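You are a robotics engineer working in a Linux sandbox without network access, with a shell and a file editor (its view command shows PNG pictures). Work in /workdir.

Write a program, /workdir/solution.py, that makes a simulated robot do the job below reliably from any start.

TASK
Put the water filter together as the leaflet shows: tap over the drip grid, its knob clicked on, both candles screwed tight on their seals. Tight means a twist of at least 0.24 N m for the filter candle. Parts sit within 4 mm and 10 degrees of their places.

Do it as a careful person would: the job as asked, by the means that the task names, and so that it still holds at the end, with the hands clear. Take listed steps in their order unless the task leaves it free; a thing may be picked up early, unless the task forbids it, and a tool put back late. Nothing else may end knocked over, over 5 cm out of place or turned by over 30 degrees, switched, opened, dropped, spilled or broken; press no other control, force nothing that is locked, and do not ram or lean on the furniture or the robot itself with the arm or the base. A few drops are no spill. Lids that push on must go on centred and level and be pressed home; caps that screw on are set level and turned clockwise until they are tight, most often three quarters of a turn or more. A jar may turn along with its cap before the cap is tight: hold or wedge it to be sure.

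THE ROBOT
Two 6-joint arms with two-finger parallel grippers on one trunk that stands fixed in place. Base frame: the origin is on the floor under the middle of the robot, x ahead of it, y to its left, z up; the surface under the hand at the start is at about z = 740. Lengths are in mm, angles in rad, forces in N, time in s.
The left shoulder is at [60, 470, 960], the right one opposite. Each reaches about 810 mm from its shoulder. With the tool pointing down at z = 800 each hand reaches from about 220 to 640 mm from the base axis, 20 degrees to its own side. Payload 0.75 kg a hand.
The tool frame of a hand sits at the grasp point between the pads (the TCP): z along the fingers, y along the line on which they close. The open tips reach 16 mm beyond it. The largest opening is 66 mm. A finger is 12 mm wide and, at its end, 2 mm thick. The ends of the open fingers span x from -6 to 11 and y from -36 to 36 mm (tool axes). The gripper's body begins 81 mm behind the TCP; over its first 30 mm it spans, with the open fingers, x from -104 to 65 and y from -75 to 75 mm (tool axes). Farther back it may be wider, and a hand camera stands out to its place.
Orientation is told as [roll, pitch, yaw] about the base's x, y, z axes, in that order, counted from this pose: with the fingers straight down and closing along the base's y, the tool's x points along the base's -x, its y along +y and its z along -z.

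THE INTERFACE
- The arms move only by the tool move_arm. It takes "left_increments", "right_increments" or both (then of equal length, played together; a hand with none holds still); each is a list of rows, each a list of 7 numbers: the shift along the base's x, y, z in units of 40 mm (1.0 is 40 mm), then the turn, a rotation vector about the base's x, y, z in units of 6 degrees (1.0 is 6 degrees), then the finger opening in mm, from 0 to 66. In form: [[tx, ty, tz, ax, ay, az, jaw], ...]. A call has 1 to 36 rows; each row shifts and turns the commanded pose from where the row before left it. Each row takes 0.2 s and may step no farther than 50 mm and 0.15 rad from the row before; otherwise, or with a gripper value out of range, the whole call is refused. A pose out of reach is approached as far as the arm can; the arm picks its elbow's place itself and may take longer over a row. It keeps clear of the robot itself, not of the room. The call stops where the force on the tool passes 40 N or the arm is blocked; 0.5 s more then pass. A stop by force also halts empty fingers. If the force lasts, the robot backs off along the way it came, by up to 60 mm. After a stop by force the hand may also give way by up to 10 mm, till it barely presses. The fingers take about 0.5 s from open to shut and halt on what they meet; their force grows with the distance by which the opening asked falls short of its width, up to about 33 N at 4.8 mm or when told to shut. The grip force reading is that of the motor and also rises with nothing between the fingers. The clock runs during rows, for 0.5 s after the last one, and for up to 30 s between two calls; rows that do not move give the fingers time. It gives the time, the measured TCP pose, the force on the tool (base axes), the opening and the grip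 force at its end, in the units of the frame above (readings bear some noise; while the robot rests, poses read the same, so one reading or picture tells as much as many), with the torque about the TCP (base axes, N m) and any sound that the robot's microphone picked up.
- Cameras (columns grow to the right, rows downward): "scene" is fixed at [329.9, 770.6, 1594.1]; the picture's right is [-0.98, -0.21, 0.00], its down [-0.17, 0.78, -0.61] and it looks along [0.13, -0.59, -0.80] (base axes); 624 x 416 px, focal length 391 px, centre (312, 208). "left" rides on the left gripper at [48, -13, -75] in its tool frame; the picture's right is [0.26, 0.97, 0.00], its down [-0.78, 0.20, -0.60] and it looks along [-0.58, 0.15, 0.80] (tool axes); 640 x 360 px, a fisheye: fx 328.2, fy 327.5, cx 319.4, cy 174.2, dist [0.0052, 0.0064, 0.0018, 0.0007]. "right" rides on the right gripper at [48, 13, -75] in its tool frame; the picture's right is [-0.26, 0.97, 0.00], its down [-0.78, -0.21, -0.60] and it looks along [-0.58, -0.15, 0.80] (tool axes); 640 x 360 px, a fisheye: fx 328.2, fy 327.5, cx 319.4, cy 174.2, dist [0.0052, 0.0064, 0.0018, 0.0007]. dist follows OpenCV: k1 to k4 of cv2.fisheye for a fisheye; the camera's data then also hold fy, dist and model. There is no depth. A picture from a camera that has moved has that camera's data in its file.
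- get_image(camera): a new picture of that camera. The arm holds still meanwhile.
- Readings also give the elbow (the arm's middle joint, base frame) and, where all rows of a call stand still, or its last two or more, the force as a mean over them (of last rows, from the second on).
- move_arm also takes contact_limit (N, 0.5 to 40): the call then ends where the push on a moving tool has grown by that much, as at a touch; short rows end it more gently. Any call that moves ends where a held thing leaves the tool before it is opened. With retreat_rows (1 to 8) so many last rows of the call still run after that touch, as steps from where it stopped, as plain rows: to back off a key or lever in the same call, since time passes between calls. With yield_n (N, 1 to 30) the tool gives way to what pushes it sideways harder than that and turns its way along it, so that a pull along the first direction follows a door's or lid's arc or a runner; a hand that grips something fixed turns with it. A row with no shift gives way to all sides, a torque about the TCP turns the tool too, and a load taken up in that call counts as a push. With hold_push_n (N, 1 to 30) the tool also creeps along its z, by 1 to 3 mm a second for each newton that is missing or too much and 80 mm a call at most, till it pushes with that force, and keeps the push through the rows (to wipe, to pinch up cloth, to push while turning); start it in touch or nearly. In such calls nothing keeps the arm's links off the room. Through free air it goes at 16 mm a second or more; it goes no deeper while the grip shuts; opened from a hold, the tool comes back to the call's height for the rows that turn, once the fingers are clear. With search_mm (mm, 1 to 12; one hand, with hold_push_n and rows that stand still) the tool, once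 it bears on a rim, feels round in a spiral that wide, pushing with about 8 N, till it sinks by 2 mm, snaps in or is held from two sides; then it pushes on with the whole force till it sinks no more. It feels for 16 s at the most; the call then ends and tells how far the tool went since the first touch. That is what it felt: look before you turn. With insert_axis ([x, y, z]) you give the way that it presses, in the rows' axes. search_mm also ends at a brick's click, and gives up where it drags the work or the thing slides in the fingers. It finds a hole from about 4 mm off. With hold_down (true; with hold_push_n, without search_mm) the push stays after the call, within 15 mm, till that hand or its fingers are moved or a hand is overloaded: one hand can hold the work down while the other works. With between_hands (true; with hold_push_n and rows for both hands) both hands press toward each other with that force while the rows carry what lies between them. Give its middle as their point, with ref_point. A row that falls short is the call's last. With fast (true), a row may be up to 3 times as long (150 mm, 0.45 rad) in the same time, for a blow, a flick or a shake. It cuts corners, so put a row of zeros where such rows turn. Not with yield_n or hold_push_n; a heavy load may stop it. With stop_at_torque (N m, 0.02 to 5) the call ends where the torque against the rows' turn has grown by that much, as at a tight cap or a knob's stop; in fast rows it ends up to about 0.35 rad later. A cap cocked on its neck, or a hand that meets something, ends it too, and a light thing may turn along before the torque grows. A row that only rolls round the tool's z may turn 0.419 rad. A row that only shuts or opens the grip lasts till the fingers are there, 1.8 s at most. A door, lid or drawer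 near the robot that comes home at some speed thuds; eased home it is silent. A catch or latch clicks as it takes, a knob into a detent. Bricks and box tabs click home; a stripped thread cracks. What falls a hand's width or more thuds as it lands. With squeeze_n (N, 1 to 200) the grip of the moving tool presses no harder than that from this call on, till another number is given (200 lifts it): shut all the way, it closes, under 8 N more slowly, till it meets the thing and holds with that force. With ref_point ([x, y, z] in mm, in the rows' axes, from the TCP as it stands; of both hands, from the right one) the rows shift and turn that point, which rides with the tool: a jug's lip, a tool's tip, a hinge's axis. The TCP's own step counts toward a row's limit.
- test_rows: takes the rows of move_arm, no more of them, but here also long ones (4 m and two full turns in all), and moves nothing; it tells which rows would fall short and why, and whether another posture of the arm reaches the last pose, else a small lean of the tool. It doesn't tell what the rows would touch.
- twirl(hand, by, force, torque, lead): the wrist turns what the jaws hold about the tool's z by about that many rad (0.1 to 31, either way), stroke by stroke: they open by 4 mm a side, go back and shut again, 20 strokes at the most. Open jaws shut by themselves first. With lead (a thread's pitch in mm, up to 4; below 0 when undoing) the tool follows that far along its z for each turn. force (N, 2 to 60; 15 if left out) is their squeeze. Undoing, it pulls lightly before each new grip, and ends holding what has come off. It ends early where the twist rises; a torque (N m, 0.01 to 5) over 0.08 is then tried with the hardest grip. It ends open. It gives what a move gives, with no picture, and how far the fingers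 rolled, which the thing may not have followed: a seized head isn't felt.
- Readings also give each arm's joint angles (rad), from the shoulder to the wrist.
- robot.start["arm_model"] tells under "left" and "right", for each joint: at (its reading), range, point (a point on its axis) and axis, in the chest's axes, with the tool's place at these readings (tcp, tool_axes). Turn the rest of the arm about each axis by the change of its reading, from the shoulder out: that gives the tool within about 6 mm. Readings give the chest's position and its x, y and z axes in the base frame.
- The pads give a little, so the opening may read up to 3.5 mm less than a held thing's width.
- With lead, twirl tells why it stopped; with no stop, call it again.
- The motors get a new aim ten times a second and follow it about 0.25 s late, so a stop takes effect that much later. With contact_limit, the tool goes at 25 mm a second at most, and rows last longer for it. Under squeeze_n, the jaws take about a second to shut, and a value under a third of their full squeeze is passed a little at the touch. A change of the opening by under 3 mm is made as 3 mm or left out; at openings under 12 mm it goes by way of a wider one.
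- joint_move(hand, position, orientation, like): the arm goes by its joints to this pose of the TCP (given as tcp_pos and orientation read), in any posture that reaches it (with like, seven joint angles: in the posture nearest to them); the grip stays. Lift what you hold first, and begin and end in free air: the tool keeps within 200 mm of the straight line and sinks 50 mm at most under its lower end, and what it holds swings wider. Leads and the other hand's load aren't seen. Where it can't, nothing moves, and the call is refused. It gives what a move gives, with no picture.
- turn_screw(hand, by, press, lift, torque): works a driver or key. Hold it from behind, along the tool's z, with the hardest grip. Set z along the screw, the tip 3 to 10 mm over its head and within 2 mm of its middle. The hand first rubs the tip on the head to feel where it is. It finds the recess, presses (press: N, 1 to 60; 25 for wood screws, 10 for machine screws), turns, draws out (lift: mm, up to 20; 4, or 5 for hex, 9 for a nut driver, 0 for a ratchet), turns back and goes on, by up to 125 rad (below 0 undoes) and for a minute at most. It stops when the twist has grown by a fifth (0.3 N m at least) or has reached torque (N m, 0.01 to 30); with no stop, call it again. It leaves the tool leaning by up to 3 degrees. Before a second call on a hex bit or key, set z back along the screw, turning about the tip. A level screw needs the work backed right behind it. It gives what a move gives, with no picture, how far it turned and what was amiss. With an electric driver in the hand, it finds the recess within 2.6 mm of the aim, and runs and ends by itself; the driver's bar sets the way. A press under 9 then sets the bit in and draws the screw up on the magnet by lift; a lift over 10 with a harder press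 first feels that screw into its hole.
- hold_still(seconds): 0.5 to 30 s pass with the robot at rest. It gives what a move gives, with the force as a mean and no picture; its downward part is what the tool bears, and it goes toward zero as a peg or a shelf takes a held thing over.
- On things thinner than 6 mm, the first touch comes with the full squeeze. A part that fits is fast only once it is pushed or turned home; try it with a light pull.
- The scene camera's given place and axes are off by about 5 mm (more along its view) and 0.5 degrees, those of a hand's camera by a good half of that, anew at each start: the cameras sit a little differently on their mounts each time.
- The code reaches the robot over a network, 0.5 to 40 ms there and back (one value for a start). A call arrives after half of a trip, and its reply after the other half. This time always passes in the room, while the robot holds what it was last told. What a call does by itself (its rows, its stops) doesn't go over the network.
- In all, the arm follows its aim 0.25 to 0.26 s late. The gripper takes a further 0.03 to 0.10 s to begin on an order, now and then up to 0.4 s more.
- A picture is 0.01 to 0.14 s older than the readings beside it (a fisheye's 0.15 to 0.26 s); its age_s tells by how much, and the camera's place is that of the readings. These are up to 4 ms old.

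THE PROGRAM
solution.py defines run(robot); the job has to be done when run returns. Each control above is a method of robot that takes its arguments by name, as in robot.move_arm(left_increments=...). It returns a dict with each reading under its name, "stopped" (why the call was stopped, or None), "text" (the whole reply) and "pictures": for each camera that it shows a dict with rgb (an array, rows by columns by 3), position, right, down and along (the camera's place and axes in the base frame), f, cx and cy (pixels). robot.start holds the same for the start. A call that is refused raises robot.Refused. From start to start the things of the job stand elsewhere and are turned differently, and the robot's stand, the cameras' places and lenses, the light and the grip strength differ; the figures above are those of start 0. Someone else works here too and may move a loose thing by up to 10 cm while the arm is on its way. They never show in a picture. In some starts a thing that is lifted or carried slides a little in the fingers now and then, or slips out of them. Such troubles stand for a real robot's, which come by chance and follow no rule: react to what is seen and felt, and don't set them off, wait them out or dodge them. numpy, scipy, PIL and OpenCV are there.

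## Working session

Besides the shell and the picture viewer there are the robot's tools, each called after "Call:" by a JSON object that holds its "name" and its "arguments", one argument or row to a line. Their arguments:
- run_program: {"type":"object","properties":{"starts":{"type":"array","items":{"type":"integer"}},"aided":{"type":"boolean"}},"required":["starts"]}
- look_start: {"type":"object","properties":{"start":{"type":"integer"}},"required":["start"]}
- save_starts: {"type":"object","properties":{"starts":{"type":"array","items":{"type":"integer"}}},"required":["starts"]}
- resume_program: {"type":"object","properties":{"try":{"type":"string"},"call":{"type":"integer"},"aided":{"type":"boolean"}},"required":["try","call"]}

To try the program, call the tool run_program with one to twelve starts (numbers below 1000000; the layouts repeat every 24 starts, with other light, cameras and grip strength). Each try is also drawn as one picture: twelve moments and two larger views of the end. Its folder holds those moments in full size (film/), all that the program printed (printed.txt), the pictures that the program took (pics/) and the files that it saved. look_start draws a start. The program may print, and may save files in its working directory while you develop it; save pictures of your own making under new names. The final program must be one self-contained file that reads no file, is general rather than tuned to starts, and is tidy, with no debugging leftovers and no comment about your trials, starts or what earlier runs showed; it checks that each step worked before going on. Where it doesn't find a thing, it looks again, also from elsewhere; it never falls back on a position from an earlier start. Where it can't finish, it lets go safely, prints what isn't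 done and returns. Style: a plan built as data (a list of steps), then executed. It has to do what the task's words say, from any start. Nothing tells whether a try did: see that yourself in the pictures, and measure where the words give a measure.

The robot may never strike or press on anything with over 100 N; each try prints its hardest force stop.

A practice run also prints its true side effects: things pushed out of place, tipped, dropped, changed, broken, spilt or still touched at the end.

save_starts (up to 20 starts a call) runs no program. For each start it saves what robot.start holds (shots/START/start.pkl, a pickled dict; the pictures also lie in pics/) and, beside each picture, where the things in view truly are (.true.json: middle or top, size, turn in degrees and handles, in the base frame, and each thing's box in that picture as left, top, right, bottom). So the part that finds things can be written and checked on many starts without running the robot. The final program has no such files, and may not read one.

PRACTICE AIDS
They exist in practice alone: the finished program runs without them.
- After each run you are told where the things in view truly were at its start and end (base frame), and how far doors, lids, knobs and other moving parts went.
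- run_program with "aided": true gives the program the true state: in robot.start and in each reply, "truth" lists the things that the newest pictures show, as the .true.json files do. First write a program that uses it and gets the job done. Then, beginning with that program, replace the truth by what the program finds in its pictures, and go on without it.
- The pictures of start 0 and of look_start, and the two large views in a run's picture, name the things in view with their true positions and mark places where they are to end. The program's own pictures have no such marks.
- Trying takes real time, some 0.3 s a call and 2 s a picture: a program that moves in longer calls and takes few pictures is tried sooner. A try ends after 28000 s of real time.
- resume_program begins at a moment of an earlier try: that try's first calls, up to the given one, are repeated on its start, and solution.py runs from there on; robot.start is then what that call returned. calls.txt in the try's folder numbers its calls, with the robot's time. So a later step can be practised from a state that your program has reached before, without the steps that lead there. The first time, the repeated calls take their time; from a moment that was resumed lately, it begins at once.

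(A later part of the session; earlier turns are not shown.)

```bash
cd /workdir && cat src/h_moves.py
```

```text
# ---------------------------------------------------------------- moving the hands

STRETCHED_ELBOW = 1.05
RESTS = {"left": Pose([206, 697, 1010], tool_axes(1.0)), "right": Pose([330, -470, 1010], tool_axes(0.0))}


class Mover:
    """Moves the tools to true poses."""

    def __init__(self, robot):
        self.robot = robot
        self.arms = {hand: Arm(robot, hand) for hand in SIDES}
        for hand, arm in self.arms.items():
            arm.partner = self.arms[other_than(hand)]
        self.world = World(robot, self.arms)
        self.space = Space(self.world)

    def follow(self, hand, path, wrench=None, learn=0.0):
        """Runs through a path, and pushes with the wrench at its end, if need be up to the force limit.

        The friction of a stretched elbow alone can read as that limit; the arm then goes on.
        """
        arm = self.arms[hand]
        for _ in range(3):
            stopped = arm.follow(path, wrench, learn)
            if not stopped or "force" in stopped and wrench is not None:
                return
            path = path[np.abs(np.array(path) - arm.q).max(1).argmin():]
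            if "force" not in stopped or min(q[2] for q in path[:5]) > STRETCHED_ELBOW:
                break
            arm.reset(arm.q)
        raise Trouble(f"the {hand} hand was {stopped}")

    def travel(self, hand, goal):
        step = 28 if self.world.held_by(hand) else 42
        path = [q for leg in self.space.route(hand, goal) for q in paced(hand, leg, step)]
        if path:
            self.follow(hand, path, learn=0.7)

    def slide(self, hand, goal, step=15.0, learn=0.7, wrench=None):
        path = [self.world.readings_for(hand, tool) for tool in line(self.world.pose(hand), goal)]
        self.follow(hand, paced(hand, [self.arms[hand].q] + path[1:], step), wrench, learn)

    def settle(self, hand, goal, tolerance=0.7, point=(0, 0, 10), tries=4):
        """Corrects the tool's pose until a point of it (tool frame) is that near its place."""
        for _ in range(tries):
            tool = self.world.pose(hand)
            miss = goal.out(point) - tool.out(point)
            if np.linalg.norm(miss * [1, 1, 0.5]) < tolerance and np.linalg.norm(tool.to(goal)[3:]) < 0.012:
                return
            self.slide(hand, goal)

    def rests(self, hand):
        return np.linalg.norm(self.world.pose(hand).p - RESTS[hand].p) < 40

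    def rest(self, hand):
        away = not self.rests(hand)
        if away:
            self.travel(hand, RESTS[hand])
        if away or not self.arms[hand].aim_known:
            self.arms[hand].reset(self.world.readings_for(hand, RESTS[hand]))

    def use(self, hand):
        """Gets the other hand out of this one's way."""
        self.rest(other_than(hand))

    def bear(self, hand, weight):
        part = self.world.held_by(hand)
        lever = self.world.pose(part).p - self.world.pose(hand).p if part else np.zeros(3)
        self.arms[hand].load = weight * np.r_[UP, np.cross(lever, UP)]


# ---------------------------------------------------------------- keeping the parts in sight

PARTS = ["stand", *SEATS]
SURE_MATCH = 0.45
OUTLOOKS = {"left": [(340, 250), (590, 400), (330, 560)], "right": [(340, -20), (570, -170), (330, -360)]}
TABLE_TOP = Ground(0.0, (SEARCH_X > 225) & (SEARCH_X < 800) & (SEARCH_Y > -600) & (SEARCH_Y < 900))


def well_seen(part, seen):
    faces_some_way = any(any(solid.at) for solid in SHAPES[kind_of(part)])
    return seen.samples > 12 and seen.match > SURE_MATCH and (seen.aside > 14 or not faces_some_way)


class Scout(Mover):
    """Finds the parts, and finds them again when they are not where they were."""

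    def __init__(self, robot):
        super().__init__(robot)
        self.room = Room(self.world, self.space)
        self.doubted = set()

    def look(self, camera, view=None):
        """Corrects the belief by a new picture, and notes the parts that it fails to show."""
        seen = self.world.fit(view or self.world.take(camera))
        for part, sighting in seen.items():
            if sighting.samples > 20 and sighting.match < 0.2:
                self.doubted.add(part)
            elif sighting.samples > 10 and sighting.match > SURE_MATCH:
                self.doubted.discard(part)
        return seen

    def chart(self, camera, view=None):
        view = view or self.world.take(camera)
        self.look(camera, view)
        return Chart(view)

    def go_and_see(self, hand, point, distance=400.0, heading=None):
        """Turns a hand's camera on a point; tells whether that could be done."""
        tool = self.space.outlook(hand, np.array([*point, TABLE][:3], float), distance, heading)
        if tool is not None:
            self.use(hand)
            self.arms[hand].jaw = 66.0
            self.travel(hand, tool)
        return tool is not None

    def seat_of(self, part):
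        return self.world.pose(SEATS[part].on).out(SEATS[part].at)

    def inspect(self, part, hand, view=None):
        """Looks at a part, and if it is not seen in its seat, also higher up and cocked."""
        view = view or self.world.take(hand)
        seen = self.look(hand, view).get(part, UNSEEN)
        if seen.samples > 12 and seen.match < SURE_MATCH and part in self.room.loose():
            entry = SEATS[part].entry
            self.world.loosen(part, spread(3, entry / 3, min(0.15, 0.4 * entry / RADIUS[kind_of(part)]), 0.03))
            seen = self.look(hand, view).get(part, UNSEEN)
        return seen

    def study(self, part, hand):
        """Looks at a part of the filter from one place after another, until it is clear how it sits and faces."""
        kind, other = kind_of(part), other_than(hand)
        best = self.inspect(part, hand) if RADIUS[kind] < 50 else UNSEEN
        for eye, distance, heading in ((hand, 260, None), (hand, 320, np.pi), (other, 300, np.pi), (other, 330, None)):
            pose = self.world.pose(part)
            middle = pose.out([EXTENT[kind] - RADIUS[kind], 0, 0.7 * HEIGHT[kind]])
            if not well_seen(part, best) and self.go_and_see(eye, middle, distance, heading and pose.yaw + heading):
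                self.world.loosen_together(self.room.stack_on(part), spread(0, 0, 0, 0.04))
                best = max(best, self.inspect(part, eye), key=lambda seen: (well_seen(part, seen), seen.match))
        if best.match < (0.42 if part in self.room.loose() else 0.25):
            self.doubted.add(part)
            raise Trouble(f"the {part} is not to be seen in its place")

    def adopt(self, charts, parts, ground=TABLE_TOP):
        """Searches the pictures for these parts and notes those that are found; tells which are not."""
        world, missing = self.world, list(parts)
        known = [(kind_of(p), world.pose(p)) for p in world.parts if p not in parts]
        for find in search(charts, [kind_of(p) for p in parts], known, ground):
            part = next(p for p in missing if kind_of(p) == find.kind)
            missing.remove(part)
            self.doubted.discard(part)
            if part not in world.parts or np.linalg.norm(world.pose(part).to(find.pose) * [1, 1, 0, 0, 0, 100]) > 8:
                world.put_down(part, find.pose, 4, ground.floor)
        world.forget(missing)
        return missing

    def survey(self):
        """Looks over the table with all three cameras, measures how they sit, and finds every part."""
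        for hand, arm in self.arms.items():
            arm.reset(joints_for(hand, RESTS[hand]))
        self.adopt([self.chart("scene")], ["stand", "dish", "lid"])
        charts = []
        for hand, points in OUTLOOKS.items():
            measured = False
            for point in points:
                if self.go_and_see(hand, point):
                    view = self.world.take(hand)
                    measured = measured or self.world.measure_mount(hand, view)
                    charts.append(self.chart(hand, view))
        charts.append(self.chart("scene"))
        self.room.table = table_from([chart.table_votes() for chart in charts])
        self.seek(self.adopt(charts, PARTS), charts)

    def found_in_seat(self, part, hand, view):
        """Tries whether a picture shows a lost part in or on its seat."""
        world, seat = self.world, SEATS[part]
        if seat.on in self.room.vessels():
            place = Pose(self.seat_of(part), about_z(world.value[part].yaw)).up(seat.rest)
            world.put(part, place, spread(2.5, 2.5, 0.02, 0.06), on=seat.on)
            seen = self.inspect(part, hand, view)
            if seen.samples > 20 and seen.match > SURE_MATCH:
                self.study(part, hand)
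                self.doubted.discard(part)
                return True
            world.forget([part])
        return False

    def rummage(self, part):
        """Looks whether a lost part has fallen into its seat, the topmost vessel or the tray; tells whether it has."""
        vessel, charts = self.room.vessels()[-1], []
        floor = self.world.pose(vessel).out([0, 0, FLOORS[vessel]])
        tray = self.seat_of("grid") + HEIGHT["grid"] * UP
        grounds = [Ground(middle[2] - TABLE, np.hypot(SEARCH_X - middle[0], SEARCH_Y - middle[1]) < radius)
                   for middle, radius in ((floor, 94 - RADIUS[kind_of(part)]), (tray, 50 - RADIUS[kind_of(part)]))]
        point = (floor + tray) / 2 if part in ("grid", "knob") else floor
        for hand, heading in ((BUILDER, None), (other_than(BUILDER), None), (BUILDER, 0.0)):
            if self.go_and_see(hand, point + 30 * UP, 290, heading):
                charts.append(self.chart(hand))
                if (self.found_in_seat(part, hand, charts[-1].view)
                        or any(ground.cells.any() and not self.adopt(charts, [part], ground) for ground in grounds)):
                    return True
        return False

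    def seek(self, parts, charts=()):
        """Looks for lost parts: near where they were, then all over the table, and in the filter itself."""
        world, charts = self.world, list(charts)
        last = {p: world.pose(p).p[:2] for p in parts if p in world.parts}
        world.forget(parts)
        filter_discs = self.room.covered(["stand"] if "stand" in world.parts else [])
        over_filter = [p for p, point in last.items() if gaps_to(point, filter_discs) < 15]
        parts = [p for p in parts if not (p in over_filter and self.rummage(p))]
        nearer = lambda point: min(SIDES, key=lambda h: np.linalg.norm(shoulder_of(h)[:2] - point))
        stops = [(nearer(last[p]), last[p] - [40, 0], None) for p in parts if p in last]
        stops += [(hand, point, heading) for heading in (None, 1.2, -1.2) for hand in SIDES for point in OUTLOOKS[hand]]
        for hand, point, heading in stops:
            if parts and self.go_and_see(hand, point, 360, heading):
                charts = charts[-5:] + [self.chart(hand), self.chart("scene")]
                parts = self.adopt(charts, parts)
        parts = [p for p in parts if not (filter_discs and p in world.value and self.rummage(p))]
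        if parts:
            raise Trouble(f"the {' and the '.join(parts)} cannot be found")
```

```bash
cd /workdir && cat src/j_job.py
```

```text
# ---------------------------------------------------------------- the job

PITCH, STROKE = 3.0, 5.6
SCREWING_GRIP, SCREWING_PRESS = 68.0, 10.0
RISING, TIGHT = 0.2, 0.43


class Job(Handler):
    """The steps of the plan. Each can be begun again after a trouble."""

    # ---- preparing the table

    def shift_first(self, parts):
        """Shifts one of these parts to a better place; tells whether there was one."""
        part, move = self.room.next_move(parts)
        if part:
            self.use(move.grasp.hand)
            self.carry(part, move)
        return bool(part)

    def make_room(self):
        for _ in range(24):
            if not self.shift_first(self.room.misplaced()):
                break
        if any(self.room.in_lane(part) for part in self.room.loose()):
            raise Trouble("the way of the stand is not clear")

    def draw_stand(self):
        for _ in range(6):
            self.make_room()
            if np.linalg.norm(self.room.work_spot().p - self.world.pose("stand").p) < 12:
                self.study("stand", other_than(BUILDER))
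                self.room.drawn = True
                return
            grasp, spot = self.room.next_pull()
            self.use(grasp.hand)
            self.drag(grasp, spot)
        raise Trouble("the stand does not come to the work spot")

    # ---- fitting a part

    def fetch(self, part):
        """Takes a part up in a way that serves for its seat; tells the way that it is to face there."""
        for _ in range(4):
            move = self.room.way_to_seat(part, self.world.pose(part))
            if move.cost < HANDY + 2 or not self.shift_first([part]) and move.grasp:
                self.use(move.grasp.hand)
                self.pick(part, move.grasp)
                return move.target.R
        raise Trouble(f"the {part} cannot be brought within reach")

    def insert(self, part):
        """Fetches a part and lowers it into its seat; tells the hand that still holds it."""
        facing = self.fetch(part)
        hand, seat = self.world.holder[part], SEATS[part]
        for _ in range(3):
            self.offer(part, facing)
            self.lower(part, facing)
            if self.misfit(part)[1] < seat.drop + 5:
                return hand
            self.back_off(hand, 15)
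        raise Trouble(f"the {part} does not go in")

    def leave(self, part):
        """Lets a part go in its seat, and draws the hand back."""
        world, hand, seat = self.world, self.world.holder[part], SEATS[part]
        self.let_go(hand)
        pose = world.pose(part)
        place = Pose([*pose.p[:2], self.seat_of(part)[2] + seat.rest], about_z(pose.yaw))
        world.put(part, place, spread(1.5, 2.5, 0.02, 0.04), on=seat.on)
        if kind_of(part) == "seal":
            self.tuck(part, hand)
        self.back_off(hand, 80 if kind_of(part) in ("seal", "cage") else 45)
        return hand

    def fault(self, part):
        """How badly a part sits; below 1 it is well in its seat."""
        world, seat = self.world, SEATS[part]
        pose, (beside, above) = world.pose(part), self.misfit(part)
        askew = min(abs(wrap(pose.yaw - world.pose("stand").yaw - yaw)) for yaw in seat.yaws) if seat.yaws else 0
        return max(beside / 4.5, (above - seat.rest) / 3.5, pose.tilt * RADIUS[kind_of(part)] / 1.6, askew / 0.09)

    def accept(self, part):
        """Notes a part as fitted, level in its seat."""
        world, seat, pose = self.world, SEATS[part], self.world.pose(part)
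        yaw = pose.yaw
        if seat.yaws:
            yaw += np.pi * (abs(wrap(yaw - world.pose("stand").yaw - seat.yaws[0])) > np.pi / 2)
        place = Pose([*pose.p[:2], self.seat_of(part)[2] + seat.rest], about_z(yaw))
        world.put(part, place, spread(0.6, 0 if seat.rest else 0.3, 0.001, 0.01), on=seat.on)
        self.room.fitted.append(part)

    def fit(self, part):
        for bearable in (1.0, 1.2, 1.5, 2.0):
            if self.fault(part) > 1:
                self.insert(part)
                self.study(part, self.leave(part))
            if self.fault(part) < bearable:
                return self.accept(part)
        raise Trouble(f"the {part} does not sit well")

    def click_on(self, part):
        """Sets the knob on its stem and presses it until it clicks, while the other hand holds the tank down."""
        hand, tank = self.insert(part), SEATS[part].on
        arm, helper = self.arms[hand], other_than(hand)
        self.steady(tank, helper, self.world.pose(tank).yaw + np.pi)
        arm.heard = ""
        for force in (17, 23, 30):
            if not arm.heard:
                self.push_down(hand, force)
        if not arm.heard:
            raise Trouble(f"the {part} does not click")
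        self.unsettle()
        self.leave(part)
        self.accept(part)
        self.let_go(helper)
        self.back_off(helper)
        self.unsettle()
        self.look(hand)
        self.look(helper)

    # ---- screwing a candle down

    def wound_back(self, part, height=0.0):
        """The upright pose of the builder's tool round a candle, turned as far back as a stroke needs."""
        tool = Pose(self.world.pose(part).p, tool_axes(0.0)).up(SCREWING_GRIP + height)
        return tool @ Pose(R=about_z(SIDES[BUILDER] * joints_for(BUILDER, tool)[5] - STROKE / 2))

    def stroke(self, part):
        """Turns a gripped candle, in ever smaller steps as it nears its seal; tells whether it came tight."""
        arm, turned, twists = self.arms[BUILDER], 0.0, [0.0]
        while turned < STROKE - 0.01:
            to_go = self.misfit(part)[1] * 2 * np.pi / PITCH
            step = max(0.08, 0.4 * (to_go - 1.2)) if to_go < 12 else STROKE
            step = min(STROKE - turned, 0.04 if twists[-1] > RISING else step)
            stopped = arm.roll(step)
            turned += step
            self.world.value[part] = self.world.value[part].up(-step * PITCH / (2 * np.pi))
            if stopped or not self.grips(BUILDER, part):
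                raise Trouble(f"the {part} cannot be turned")
            twists.append(arm.torque[2])
            if twists[-1] > TIGHT or min(twists[-3:]) > TIGHT - 0.1:
                return True
        return False

    def tighten(self, part):
        world, hand, arm = self.world, BUILDER, self.arms[BUILDER]
        self.use(hand)
        arm.jaw = 60.0
        self.travel(hand, self.wound_back(part, 30))
        world.fit(world.take(hand))
        self.settle(hand, self.wound_back(part, 24), 1.2, tries=2)
        self.slide(hand, self.wound_back(part), step=6)
        for _ in range(6):
            self.settle(hand, self.wound_back(part), 1.3, tries=2)
            arm.grip(0, squeeze_n=200)
            self.push_down(hand, SCREWING_PRESS)
            tight = self.stroke(part)
            arm.relax(56)
            if tight:
                break
            arm.roll(-STROKE)
            self.unsettle()
            world.fit(world.take(hand))
        self.back_off(hand, 50)
        self.unsettle()
        world.loosen_together(self.room.stack_on(SEATS[part].on), spread(0, 0, 0, 0.05))
        world.loosen(part, spread(0, 1.5, 0, 0))
        world.fit(world.take(hand))
        if not tight or self.misfit(part)[1] > 3.5:
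            raise Trouble(f"the {part} does not come tight on its seal")

    # ---- troubles

    def empty_hands(self):
        """Sets down what the hands hold, or notes that it is lost, and draws them back."""
        for arm in self.arms.values():
            arm.relax(arm.jaw)
        for hand in SIDES:
            part = self.world.held_by(hand)
            if part and not self.grips(hand, part):
                self.world.put_down(part, self.world.pose(part), 10)
                self.doubted.add(part)
            if not self.world.held_by(hand) and not self.rests(hand):
                self.let_go(hand)
                self.back_off(hand, 70)
        for hand in SIDES:
            if part := self.world.held_by(hand):
                self.use(hand)
                self.bear(hand, PINCHES[kind_of(part)].weight)
                self.set_down(part, self.room.spare_place(part))

    def take_stock(self):
        """Looks over the table, and seeks the loose parts that are not where they were."""
        self.look("scene")
        movable = self.room.loose() + ["stand"] * ("tap tank" not in self.room.fitted)
        lost = [part for part in movable if part in self.doubted or part not in self.world.parts]
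        if "stand" in lost:
            self.world.forget(self.room.fitted)
        self.seek(lost)
        if "stand" in lost:
            self.reckon_grid()

    def withdraw(self):
        for hand in SIDES:
            self.rest(hand)

    def carry_out(self, step):
        """Does a step, and begins it again after a trouble; tells the trouble that made it give up, if any."""
        trouble = None
        for _ in range(TRIES):
            try:
                if trouble:
                    self.empty_hands()
                    self.withdraw()
                if self.room.table:
                    self.take_stock()
                if trouble and self.room.drawn:
                    self.study(self.room.vessels()[-1], BUILDER)
                return step.action(self, *step.parts)
            except (Trouble, self.robot.Refused) as error:
                trouble = error
                print(f"Trouble in '{step.text}': {error}")
        return trouble

    def stand_down(self):
        for action in (self.empty_hands, self.withdraw):
            try:
                action()
            except (Trouble, self.robot.Refused) as error:
                print(f"Trouble in standing down: {error}")


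Step = namedtuple("Step", "text action parts", defaults=((),))
TRIES = 5
PLAN = [
    Step("find the parts", Job.survey),
    Step("lay the drip grid in the tray", Job.fit, ["grid"]),
    Step("draw the stand within reach of both hands", Job.draw_stand),
    Step("set the tap tank on the stand, its tap over the grid", Job.fit, ["tap tank"]),
    Step("click the knob on the tap", Job.click_on, ["knob"]),
    Step("set the stone cage in the tap tank", Job.fit, ["cage"]),
    Step("set the middle dish on the tap tank", Job.fit, ["dish"]),
    Step("hang the cartridge in the dish", Job.fit, ["cartridge"]),
    Step("set the candle tank on the dish", Job.fit, ["candle tank"]),
    Step("put a seal on the first stud", Job.fit, ["seal 1"]),
    Step("put a seal on the second stud", Job.fit, ["seal 2"]),
    Step("set a candle on the first stud", Job.fit, ["candle 1"]),
    Step("screw the first candle tight", Job.tighten, ["candle 1"]),
    Step("set a candle on the second stud", Job.fit, ["candle 2"]),
    Step("screw the second candle tight", Job.tighten, ["candle 2"]),
    Step("put the lid on", Job.fit, ["lid"]),
    Step("take the hands away", Job.withdraw),
]


def run(robot):
    job = Job(robot)
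    for k, step in enumerate(PLAN):
        if job.carry_out(step):
            job.stand_down()
            print("Not done: " + "; ".join(later.text for later in PLAN[k:]) + ".")
            return
    print("The water filter is put together.")
```

```bash
cd /workdir && cat src/i_skills.py src/d_arm.py
```

```text
# ---------------------------------------------------------------- handling the parts

STAND_DRAG = 1.5
TUCKING_GAP = 23.0


def press(force):
    return np.r_[-force * UP, 0, 0, 0]


def pinched(kind, in_tool):
    """A part's pose in the tool once the pads have centred and squared it."""
    pinch = PINCHES[kind]
    point = in_tool.out([0, 0, pinch.height])
    point[1] -= np.sign(point[1]) * pinch.radius
    axis = in_tool.R[:, 2]
    square = turn(np.cross(axis, unit(axis * [1, 0, 1])))
    return Pose(square @ (in_tool.p - point) + point * [1, 0, 1], square @ in_tool.R)


class Handler(Scout):
    """Takes parts up and sets them down."""

    def unsettle(self):
        """Allows for the play in the stack after it was touched."""
        for base in self.room.vessels():
            self.world.loosen_together(self.room.stack_on(base), spread(0.7, 0, 0, 0.01))

    def confirm(self, hand, part):
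        """Looks whether a part is still where it was."""
        if part in self.room.fitted:
            return self.look(hand)
        view = self.world.take(hand)
        for doubt in (3, 7):
            self.world.loosen_together(self.room.stack_on(part), spread(doubt, 0, 0, 0.03))
            seen = self.look(hand, view).get(part, UNSEEN)
            if seen.samples < 10 or seen.match > 0.3:
                return
        self.doubted.add(part)
        raise Trouble(f"the {part} is not where it was")

    def take_hold(self, part, grasp):
        world, hand, kind = self.world, grasp.hand, kind_of(part)
        arm, pinch = self.arms[hand], PINCHES[kind]
        over = HEIGHT[kind] - pinch.height + pinch.inset
        tool = lambda height: tool_on(kind, world.pose(part), grasp).up(height)
        arm.jaw = gap_for(kind)
        self.travel(hand, drawn_in(hand, tool(over + 25)))
        self.confirm(hand, part)
        self.slide(hand, tool(over + 5))
        self.settle(hand, tool(over + 5), 1.5, tries=2)
        self.slide(hand, tool(0), step=7)
        self.settle(hand, tool(0), 1.3, tries=3)
        arm.grip(0, squeeze_n=pinch.squeeze)
        if not self.grips(hand, part):
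            raise Trouble(f"the {hand} hand has missed the {part}")

    def grips(self, hand, part):
        width = self.arms[hand].width
        return width > 1.2 and abs(width - PINCHES[kind_of(part)].width) < 4.5

    def pick(self, part, grasp):
        world, hand, kind = self.world, grasp.hand, kind_of(part)
        self.take_hold(part, grasp)
        if world.pose(part).p[2] < TABLE + 3:
            self.room.came_from[part] = world.pose(part).p
        world.hold(part, hand, pinched(kind, world.pose(hand).inv() @ world.pose(part)))
        self.bear(hand, PINCHES[kind].weight)
        self.slide(hand, drawn_in(hand, world.pose(hand).up(22)), step=8, learn=0.3)
        self.see_held(hand, 1.0)

    def see_held(self, hand, doubt):
        """Measures how a part lies in the fingers."""
        part, view = self.world.held_by(hand), self.world.take(hand)
        swing = 0.04 if PINCHES[kind_of(part)].radius else 0.012
        for scale in (doubt, 4.0) if self.grips(hand, part) else ():
            self.world.loosen(part, np.diag(np.square(scale * np.array([1.5, 0.3, 1.5, swing / 2, swing, swing]))))
            if self.look(hand, view).get(part, UNSEEN).match > 0.28:
                return
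        raise Trouble(f"the {part} does not sit well in the {hand} hand")

    def tool_for(self, part, pose):
        return pose @ self.world.value[part].inv()

    def let_go(self, hand):
        world, arm, part = self.world, self.arms[hand], self.world.held_by(hand)
        arm.load = np.zeros(6)
        arm.relax(loose_for(kind_of(part)) if part else min(66.0, arm.width + 10))
        if part:
            world.put(part, world.pose(part), spread(1.5, 2.5, 0.02, 0.04), on=hand)

    def back_off(self, hand, height=45.0):
        self.slide(hand, drawn_in(hand, self.world.pose(hand).up(height)), step=10, learn=0.3)

    def set_down(self, part, target):
        world, hand = self.world, self.world.holder[part]
        self.travel(hand, drawn_in(hand, self.tool_for(part, target).up(18)))
        self.slide(hand, self.tool_for(part, target), step=5, learn=0, wrench=press(1.5))
        standing = world.pose(part)
        self.let_go(hand)
        world.put_down(part, standing, 3)
        self.back_off(hand)
        self.confirm(hand, part)

    def carry(self, part, move):
        self.pick(part, move.grasp)
        self.set_down(part, move.target)

    def offer(self, part, facing):
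        """Brings a held part to just above its seat."""
        world, hand, entry = self.world, self.world.holder[part], SEATS[part].entry
        above = lambda height: self.tool_for(part, Pose(self.seat_of(part), facing).up(entry + height))
        self.travel(hand, drawn_in(hand, above(20)))
        self.see_held(hand, 1.0)
        if SEATS[part].on == "stand" and "stand" in self.doubted:
            if self.look("scene").get("stand", UNSEEN).match < 0.3:
                raise Trouble("the stand is not where it was")
            self.doubted.discard("stand")
        self.slide(hand, above(6), step=7)
        self.see_held(hand, 0.2)
        self.settle(hand, above(4), 0.7, world.value[part].p)

    def lower(self, part, facing):
        """Lets a held part down into its seat; a close fit goes down in small circles, so that it finds its way in."""
        world, hand, seat = self.world, self.world.holder[part], SEATS[part]
        goal = self.tool_for(part, Pose(self.seat_of(part), facing).up(seat.drop))
        if seat.stir:
            helix = [goal.moved(seat.stir * min(3, k + 1, 25 - k) / 3 * level(k * np.pi / 4))
                     .up(np.interp(k, [0, 19], [seat.entry - seat.drop + 1, -2])) for k in range(26)]
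            self.follow(hand, [world.readings_for(hand, tool) for tool in helix], wrench=press(seat.push))
        else:
            self.slide(hand, goal, step=4, learn=0, wrench=press(seat.push))
        self.unsettle()

    def tuck(self, part, hand):
        """Pushes a ring down its stud with the fingertips, for it may hang there."""
        tool = self.world.pose(hand)
        tips = lambda height: Pose(self.seat_of(part) + (HEIGHT[kind_of(part)] + height) * UP - tool.R @ [3.5, 0, 16], tool.R)
        self.slide(hand, tips(SEATS[part].entry + 4), step=8)
        self.arms[hand].grip(TUCKING_GAP)
        self.settle(hand, tips(SEATS[part].entry + 2), 1.2, tries=2)
        self.slide(hand, tips(0), step=4, learn=0, wrench=press(2))

    def push_down(self, hand, force):
        self.slide(hand, self.world.pose(hand), learn=0, wrench=press(force))

    def misfit(self, part):
        """How far a part is beside and above its seat."""
        d = self.world.pose(part).p - self.seat_of(part)
        return np.hypot(d[0], d[1]), d[2]

    def drag(self, grasp, spot):
        """Pulls the stand over the table by its lip, with the grid in its tray."""
        world, hand = self.world, grasp.hand
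        self.take_hold("stand", grasp)
        start, stand = world.pose(hand), world.pose("stand")
        way = np.r_[spot[:2] - stand.p[:2], 0]
        self.arms[hand].load = np.r_[STAND_DRAG * unit(way), 0, 0, 0]
        try:
            self.slide(hand, start.moved(way), step=14, learn=0)
        finally:
            self.let_go(hand)
            world.put_down("stand", world.pose(hand) @ start.inv() @ stand, 6)
            self.reckon_grid()
        self.back_off(hand)
        self.look(hand)

    def reckon_grid(self):
        if "grid" in self.room.fitted:
            self.world.put("grid", Pose(self.seat_of("grid")), spread(1, 0.3, 0.002, 0.01), on="stand")

    def steady(self, part, hand, side):
        """Pinches a fitted part's rim, as near the bearing side as there is room, and holds it down."""
        pose, space = self.world.pose(part), self.space
        options = [(cost + 4 * lean ** 2 + 2 * wrap(grasp.bearing - side) ** 2, grasp, tool)
                   for lean in LEANS if lean <= PINCHES[part].lean
                   for cost, grasp, tool in stances(hand, part, pose, lean, 0, 35)]
        for _, grasp, tool in sorted(options, key=lambda o: o[0])[:60]:
            if (space.gap_to_other_arm(hand, [joints_for(hand, tool.up(h)) for h in (0, 40)]) > 0
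                    and space.cramp(hand, part, tool, gap_for(part), None) < 3):
                self.take_hold(part, grasp)
                return self.push_down(hand, 9)
        raise Trouble(f"the {part} cannot be held down")


# ---------------------------------------------------------------- the arms

SIDES = {"left": 1.0, "right": -1.0}
UPPER, FORE, TOOL, BEND = 305.94, 300.0, 199.7, 0.1974
LOWEST = np.array([-2.9, -1.7, 0.42, -2.2, 0.3, -2.95])
HIGHEST = np.array([2.9, 1.19, 2.9, 2.2, 2.16, 2.95])
DOWN = np.diag([-1.0, 1.0, -1.0])
STIFFNESS = np.array([90.0, 140.0, 260.0, 40.0, 40.0, 13.0]) * 1000
FRICTION = np.array([3.0, 18.0, 9.0, 3.0, 3.5, 3.5]) / 1000
NOT_WORTH_MOVING = np.array([0.6, 1.2, 0.9, 1.8, 1.8, 2.5]) / 1000

Chain = namedtuple("Chain", "tool jacobian shoulder elbow wrist")


def shoulder_of(hand):
    return np.array([60.0, 470.0 * SIDES[hand], 960.0])


def chain(hand, q):
    s, shoulder = -SIDES[hand], shoulder_of(hand)
    waist = about_z(s * q[0])
    elbow = shoulder + UPPER * waist @ about_y(q[1] + BEND)[:, 2]
    fore = waist @ about_y(q[1] + q[2]) @ about_z(s * q[3])
    wrist = elbow + FORE * fore[:, 2]
    R = fore @ about_y(q[4]) @ about_z(s * q[5])
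    p = wrist + TOOL * R[:, 2]
    axes = np.array([s * UP, waist[:, 1], waist[:, 1], s * fore[:, 2], fore[:, 1], s * R[:, 2]])
    levers = p - np.array([shoulder, shoulder, elbow, wrist, wrist, wrist])
    return Chain(Pose(p, R), np.vstack([np.cross(axes, levers).T, axes.T]), shoulder, elbow, wrist)


def wrist_from_shoulder(hand, tool):
    return tool.p - TOOL * tool.R[:, 2] - shoulder_of(hand)


def joints_for(hand, tool):
    """Joint angles for a tool pose; where it is too far, those of the stretched arm."""
    s, w = -SIDES[hand], wrist_from_shoulder(hand, tool)
    bend = np.arccos(np.clip((w @ w - UPPER ** 2 - FORE ** 2) / (2 * UPPER * FORE), -1, 1))
    rise = np.arctan2(np.hypot(w[0], w[1]), w[2]) - np.arctan2(FORE * np.sin(bend), UPPER + FORE * np.cos(bend))
    M = (about_z(bearing(w)) @ about_y(rise + bend)).T @ tool.R
    return np.array([s * bearing(w), rise - BEND, bend + BEND, s * np.arctan2(M[1, 2], M[0, 2]),
                     np.arccos(np.clip(M[2, 2], -1, 1)), s * np.arctan2(M[2, 1], -M[2, 0])])


def within_range(q):
    return bool(((q > LOWEST) & (q < HIGHEST)).all())


def tool_axes(heading, lean=0.0):
    """Fingers down, then tipped by lean towards the heading; they close across that heading."""
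    return about_z(heading) @ about_y(-lean) @ DOWN


def gravity_levers(q):
    return np.array([0, np.sin(q[1] + BEND), np.sin(q[1] + q[2]), 0, np.sin(q[1] + q[2] + q[4]), 0])


def sag(q):
    """How far each joint rests beyond its command under the arm's own weight."""
    g = gravity_levers(q)
    return np.array([0, 0.017 * g[1] + 0.013 * g[2], 0.007 * g[2], 0, 0.003 * g[4], 0])


class Arm:
    """One arm in the terms of its own readings. It leads each joint's command by its sag and friction."""

    def __init__(self, robot, hand):
        self.robot, self.hand, self.partner = robot, hand, None
        self.q, self.sense, self.travelled = None, np.zeros(6), 0.0
        self.lead = np.array([-FRICTION, FRICTION])
        self.jaw, self.load, self.heard = 66.0, np.zeros(6), ""
        self.read(robot.start)
        self.guess_aim()

    def read(self, reply):
        get = lambda key: np.array(reply[f"{self.hand}_{key}"], float)
        self.width, self.force, self.torque = float(get("width")), get("wrist_force"), get("wrist_torque")
        self.heard += str(reply.get("heard") or "")
        self.reading = Pose(get("tcp_pos"), Rotation.from_euler("xyz", get("orientation")).as_matrix() @ DOWN)
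        self.stand_at(self.reading, np.delete(get("joint angles"), 2))

    def stand_at(self, reading, q):
        c = chain(self.hand, q)
        scale = np.array([10, 10, 10, 1000, 1000, 1000])
        A = np.vstack([c.jacobian * scale[:, None], 700 * np.eye(6)])
        q = q + np.linalg.lstsq(A, np.r_[c.tool.to(reading) * scale, np.zeros(6)], rcond=None)[0]
        if self.q is not None:
            self.sense = np.clip(self.sense + (q - self.q) / 0.002, -1, 1)
            self.travelled += np.abs(q - self.q).max()
        self.q = q

    def aim_for(self, q, sense=0, wrench=0):
        """The command that brings the joints to rest at q, moving in this sense and pushing with this wrench."""
        lead = self.lead.mean(0) + sense * (self.lead[1] - self.lead[0]) / 2
        give = chain(self.hand, q).jacobian.T @ (self.load + wrench) / STIFFNESS
        return chain(self.hand, q - sag(q) + lead + give).tool

    def guess_aim(self):
        self.aim, self.aim_known = self.aim_for(self.q), False

    def reset(self, q):
        """Goes to these joint angles by a move that sets the command outright."""
        self.lead = np.array([-FRICTION, FRICTION])
        aim = self.aim_for(q)
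        angles = Rotation.from_matrix(aim.R @ DOWN).as_euler("xyz")
        self.read(self.robot.joint_move(hand=self.hand, position=aim.p.tolist(), orientation=angles.tolist(),
                                        like=np.insert(q, 2, 0).tolist()))
        self.aim, self.aim_known = aim, True

    def play(self, rows, **options):
        """Runs rows; tells why they were stopped, if they were. A stop changes the commands of both arms."""
        for i in range(0, len(rows), 36):
            reply = self.robot.move_arm(**{f"{self.hand}_increments": rows[i:i + 36]}, **options)
            self.read(reply)
            if reply["stopped"]:
                self.partner.read(reply)
                self.partner.guess_aim()
            if reply["stopped"] or any("out of reach" in key for key in reply):
                self.guess_aim()
                break
        return reply["stopped"] or ""

    def send(self, aims, jaws=None, **options):
        rows = []
        for aim, self.jaw in zip(aims, jaws or [self.jaw] * len(aims)):
            d = self.aim.to(aim)
            n = int(max(np.linalg.norm(d[:3]) / 49, np.linalg.norm(d[3:]) / 0.148)) + 1
            rows += [np.r_[d[:3] / n / 40, np.degrees(d[3:]) / n / 6, self.jaw].tolist()] * n
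            self.aim = aim
        return self.play(rows, **options)

    def follow(self, path, wrench=None, learn=0.0):
        """Runs through these joint angles, a row for each; with a wrench the tool then keeps pushing with it."""
        at, sense, aims, aim = self.q.copy(), np.zeros(6), [], self.aim_for
        for q in path:
            moving = np.abs(q - at) > NOT_WORTH_MOVING
            sense, at = np.where(moving, np.sign(q - at), sense), np.where(moving, q, at)
            aims += [aim(at, sense)] if aims else [aim(self.q, 0.7 * sense), aim(at, sense)]
        if wrench is None:
            aims += [aims[-1], aim(at)]
        else:
            aims += [aim(at, sense, share * np.array(wrench)) for share in (0.25, 0.5, 0.75, 1, 1)]
        stopped = self.send(aims)
        if not stopped:
            miss = np.clip(at - self.q, -0.012, 0.012) * learn * np.abs(sense)
            self.lead += miss * np.where(sense == np.array([[-1], [1]]), 1.0, 0.6)
        return stopped

    def roll(self, angle):
        """Turns the tool about its own axis, by the last joint alone."""
        n = int(abs(angle) / 0.41) + 1
        row = np.r_[0, 0, 0, self.aim.R[:, 2] * np.degrees(angle) / n / 6, self.jaw].tolist()
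        self.aim = self.aim @ Pose(R=about_z(angle))
        return self.play([row] * n)

    def grip(self, opening, **options):
        self.jaw = float(opening)
        return self.send([self.aim] * 4, **options)

    def relax(self, opening):
        """Takes the strain off the joints, then opens the fingers."""
        return self.send([self.aim_for(self.q)] * 6, jaws=[self.jaw] * 2 + [opening] * 4)
```

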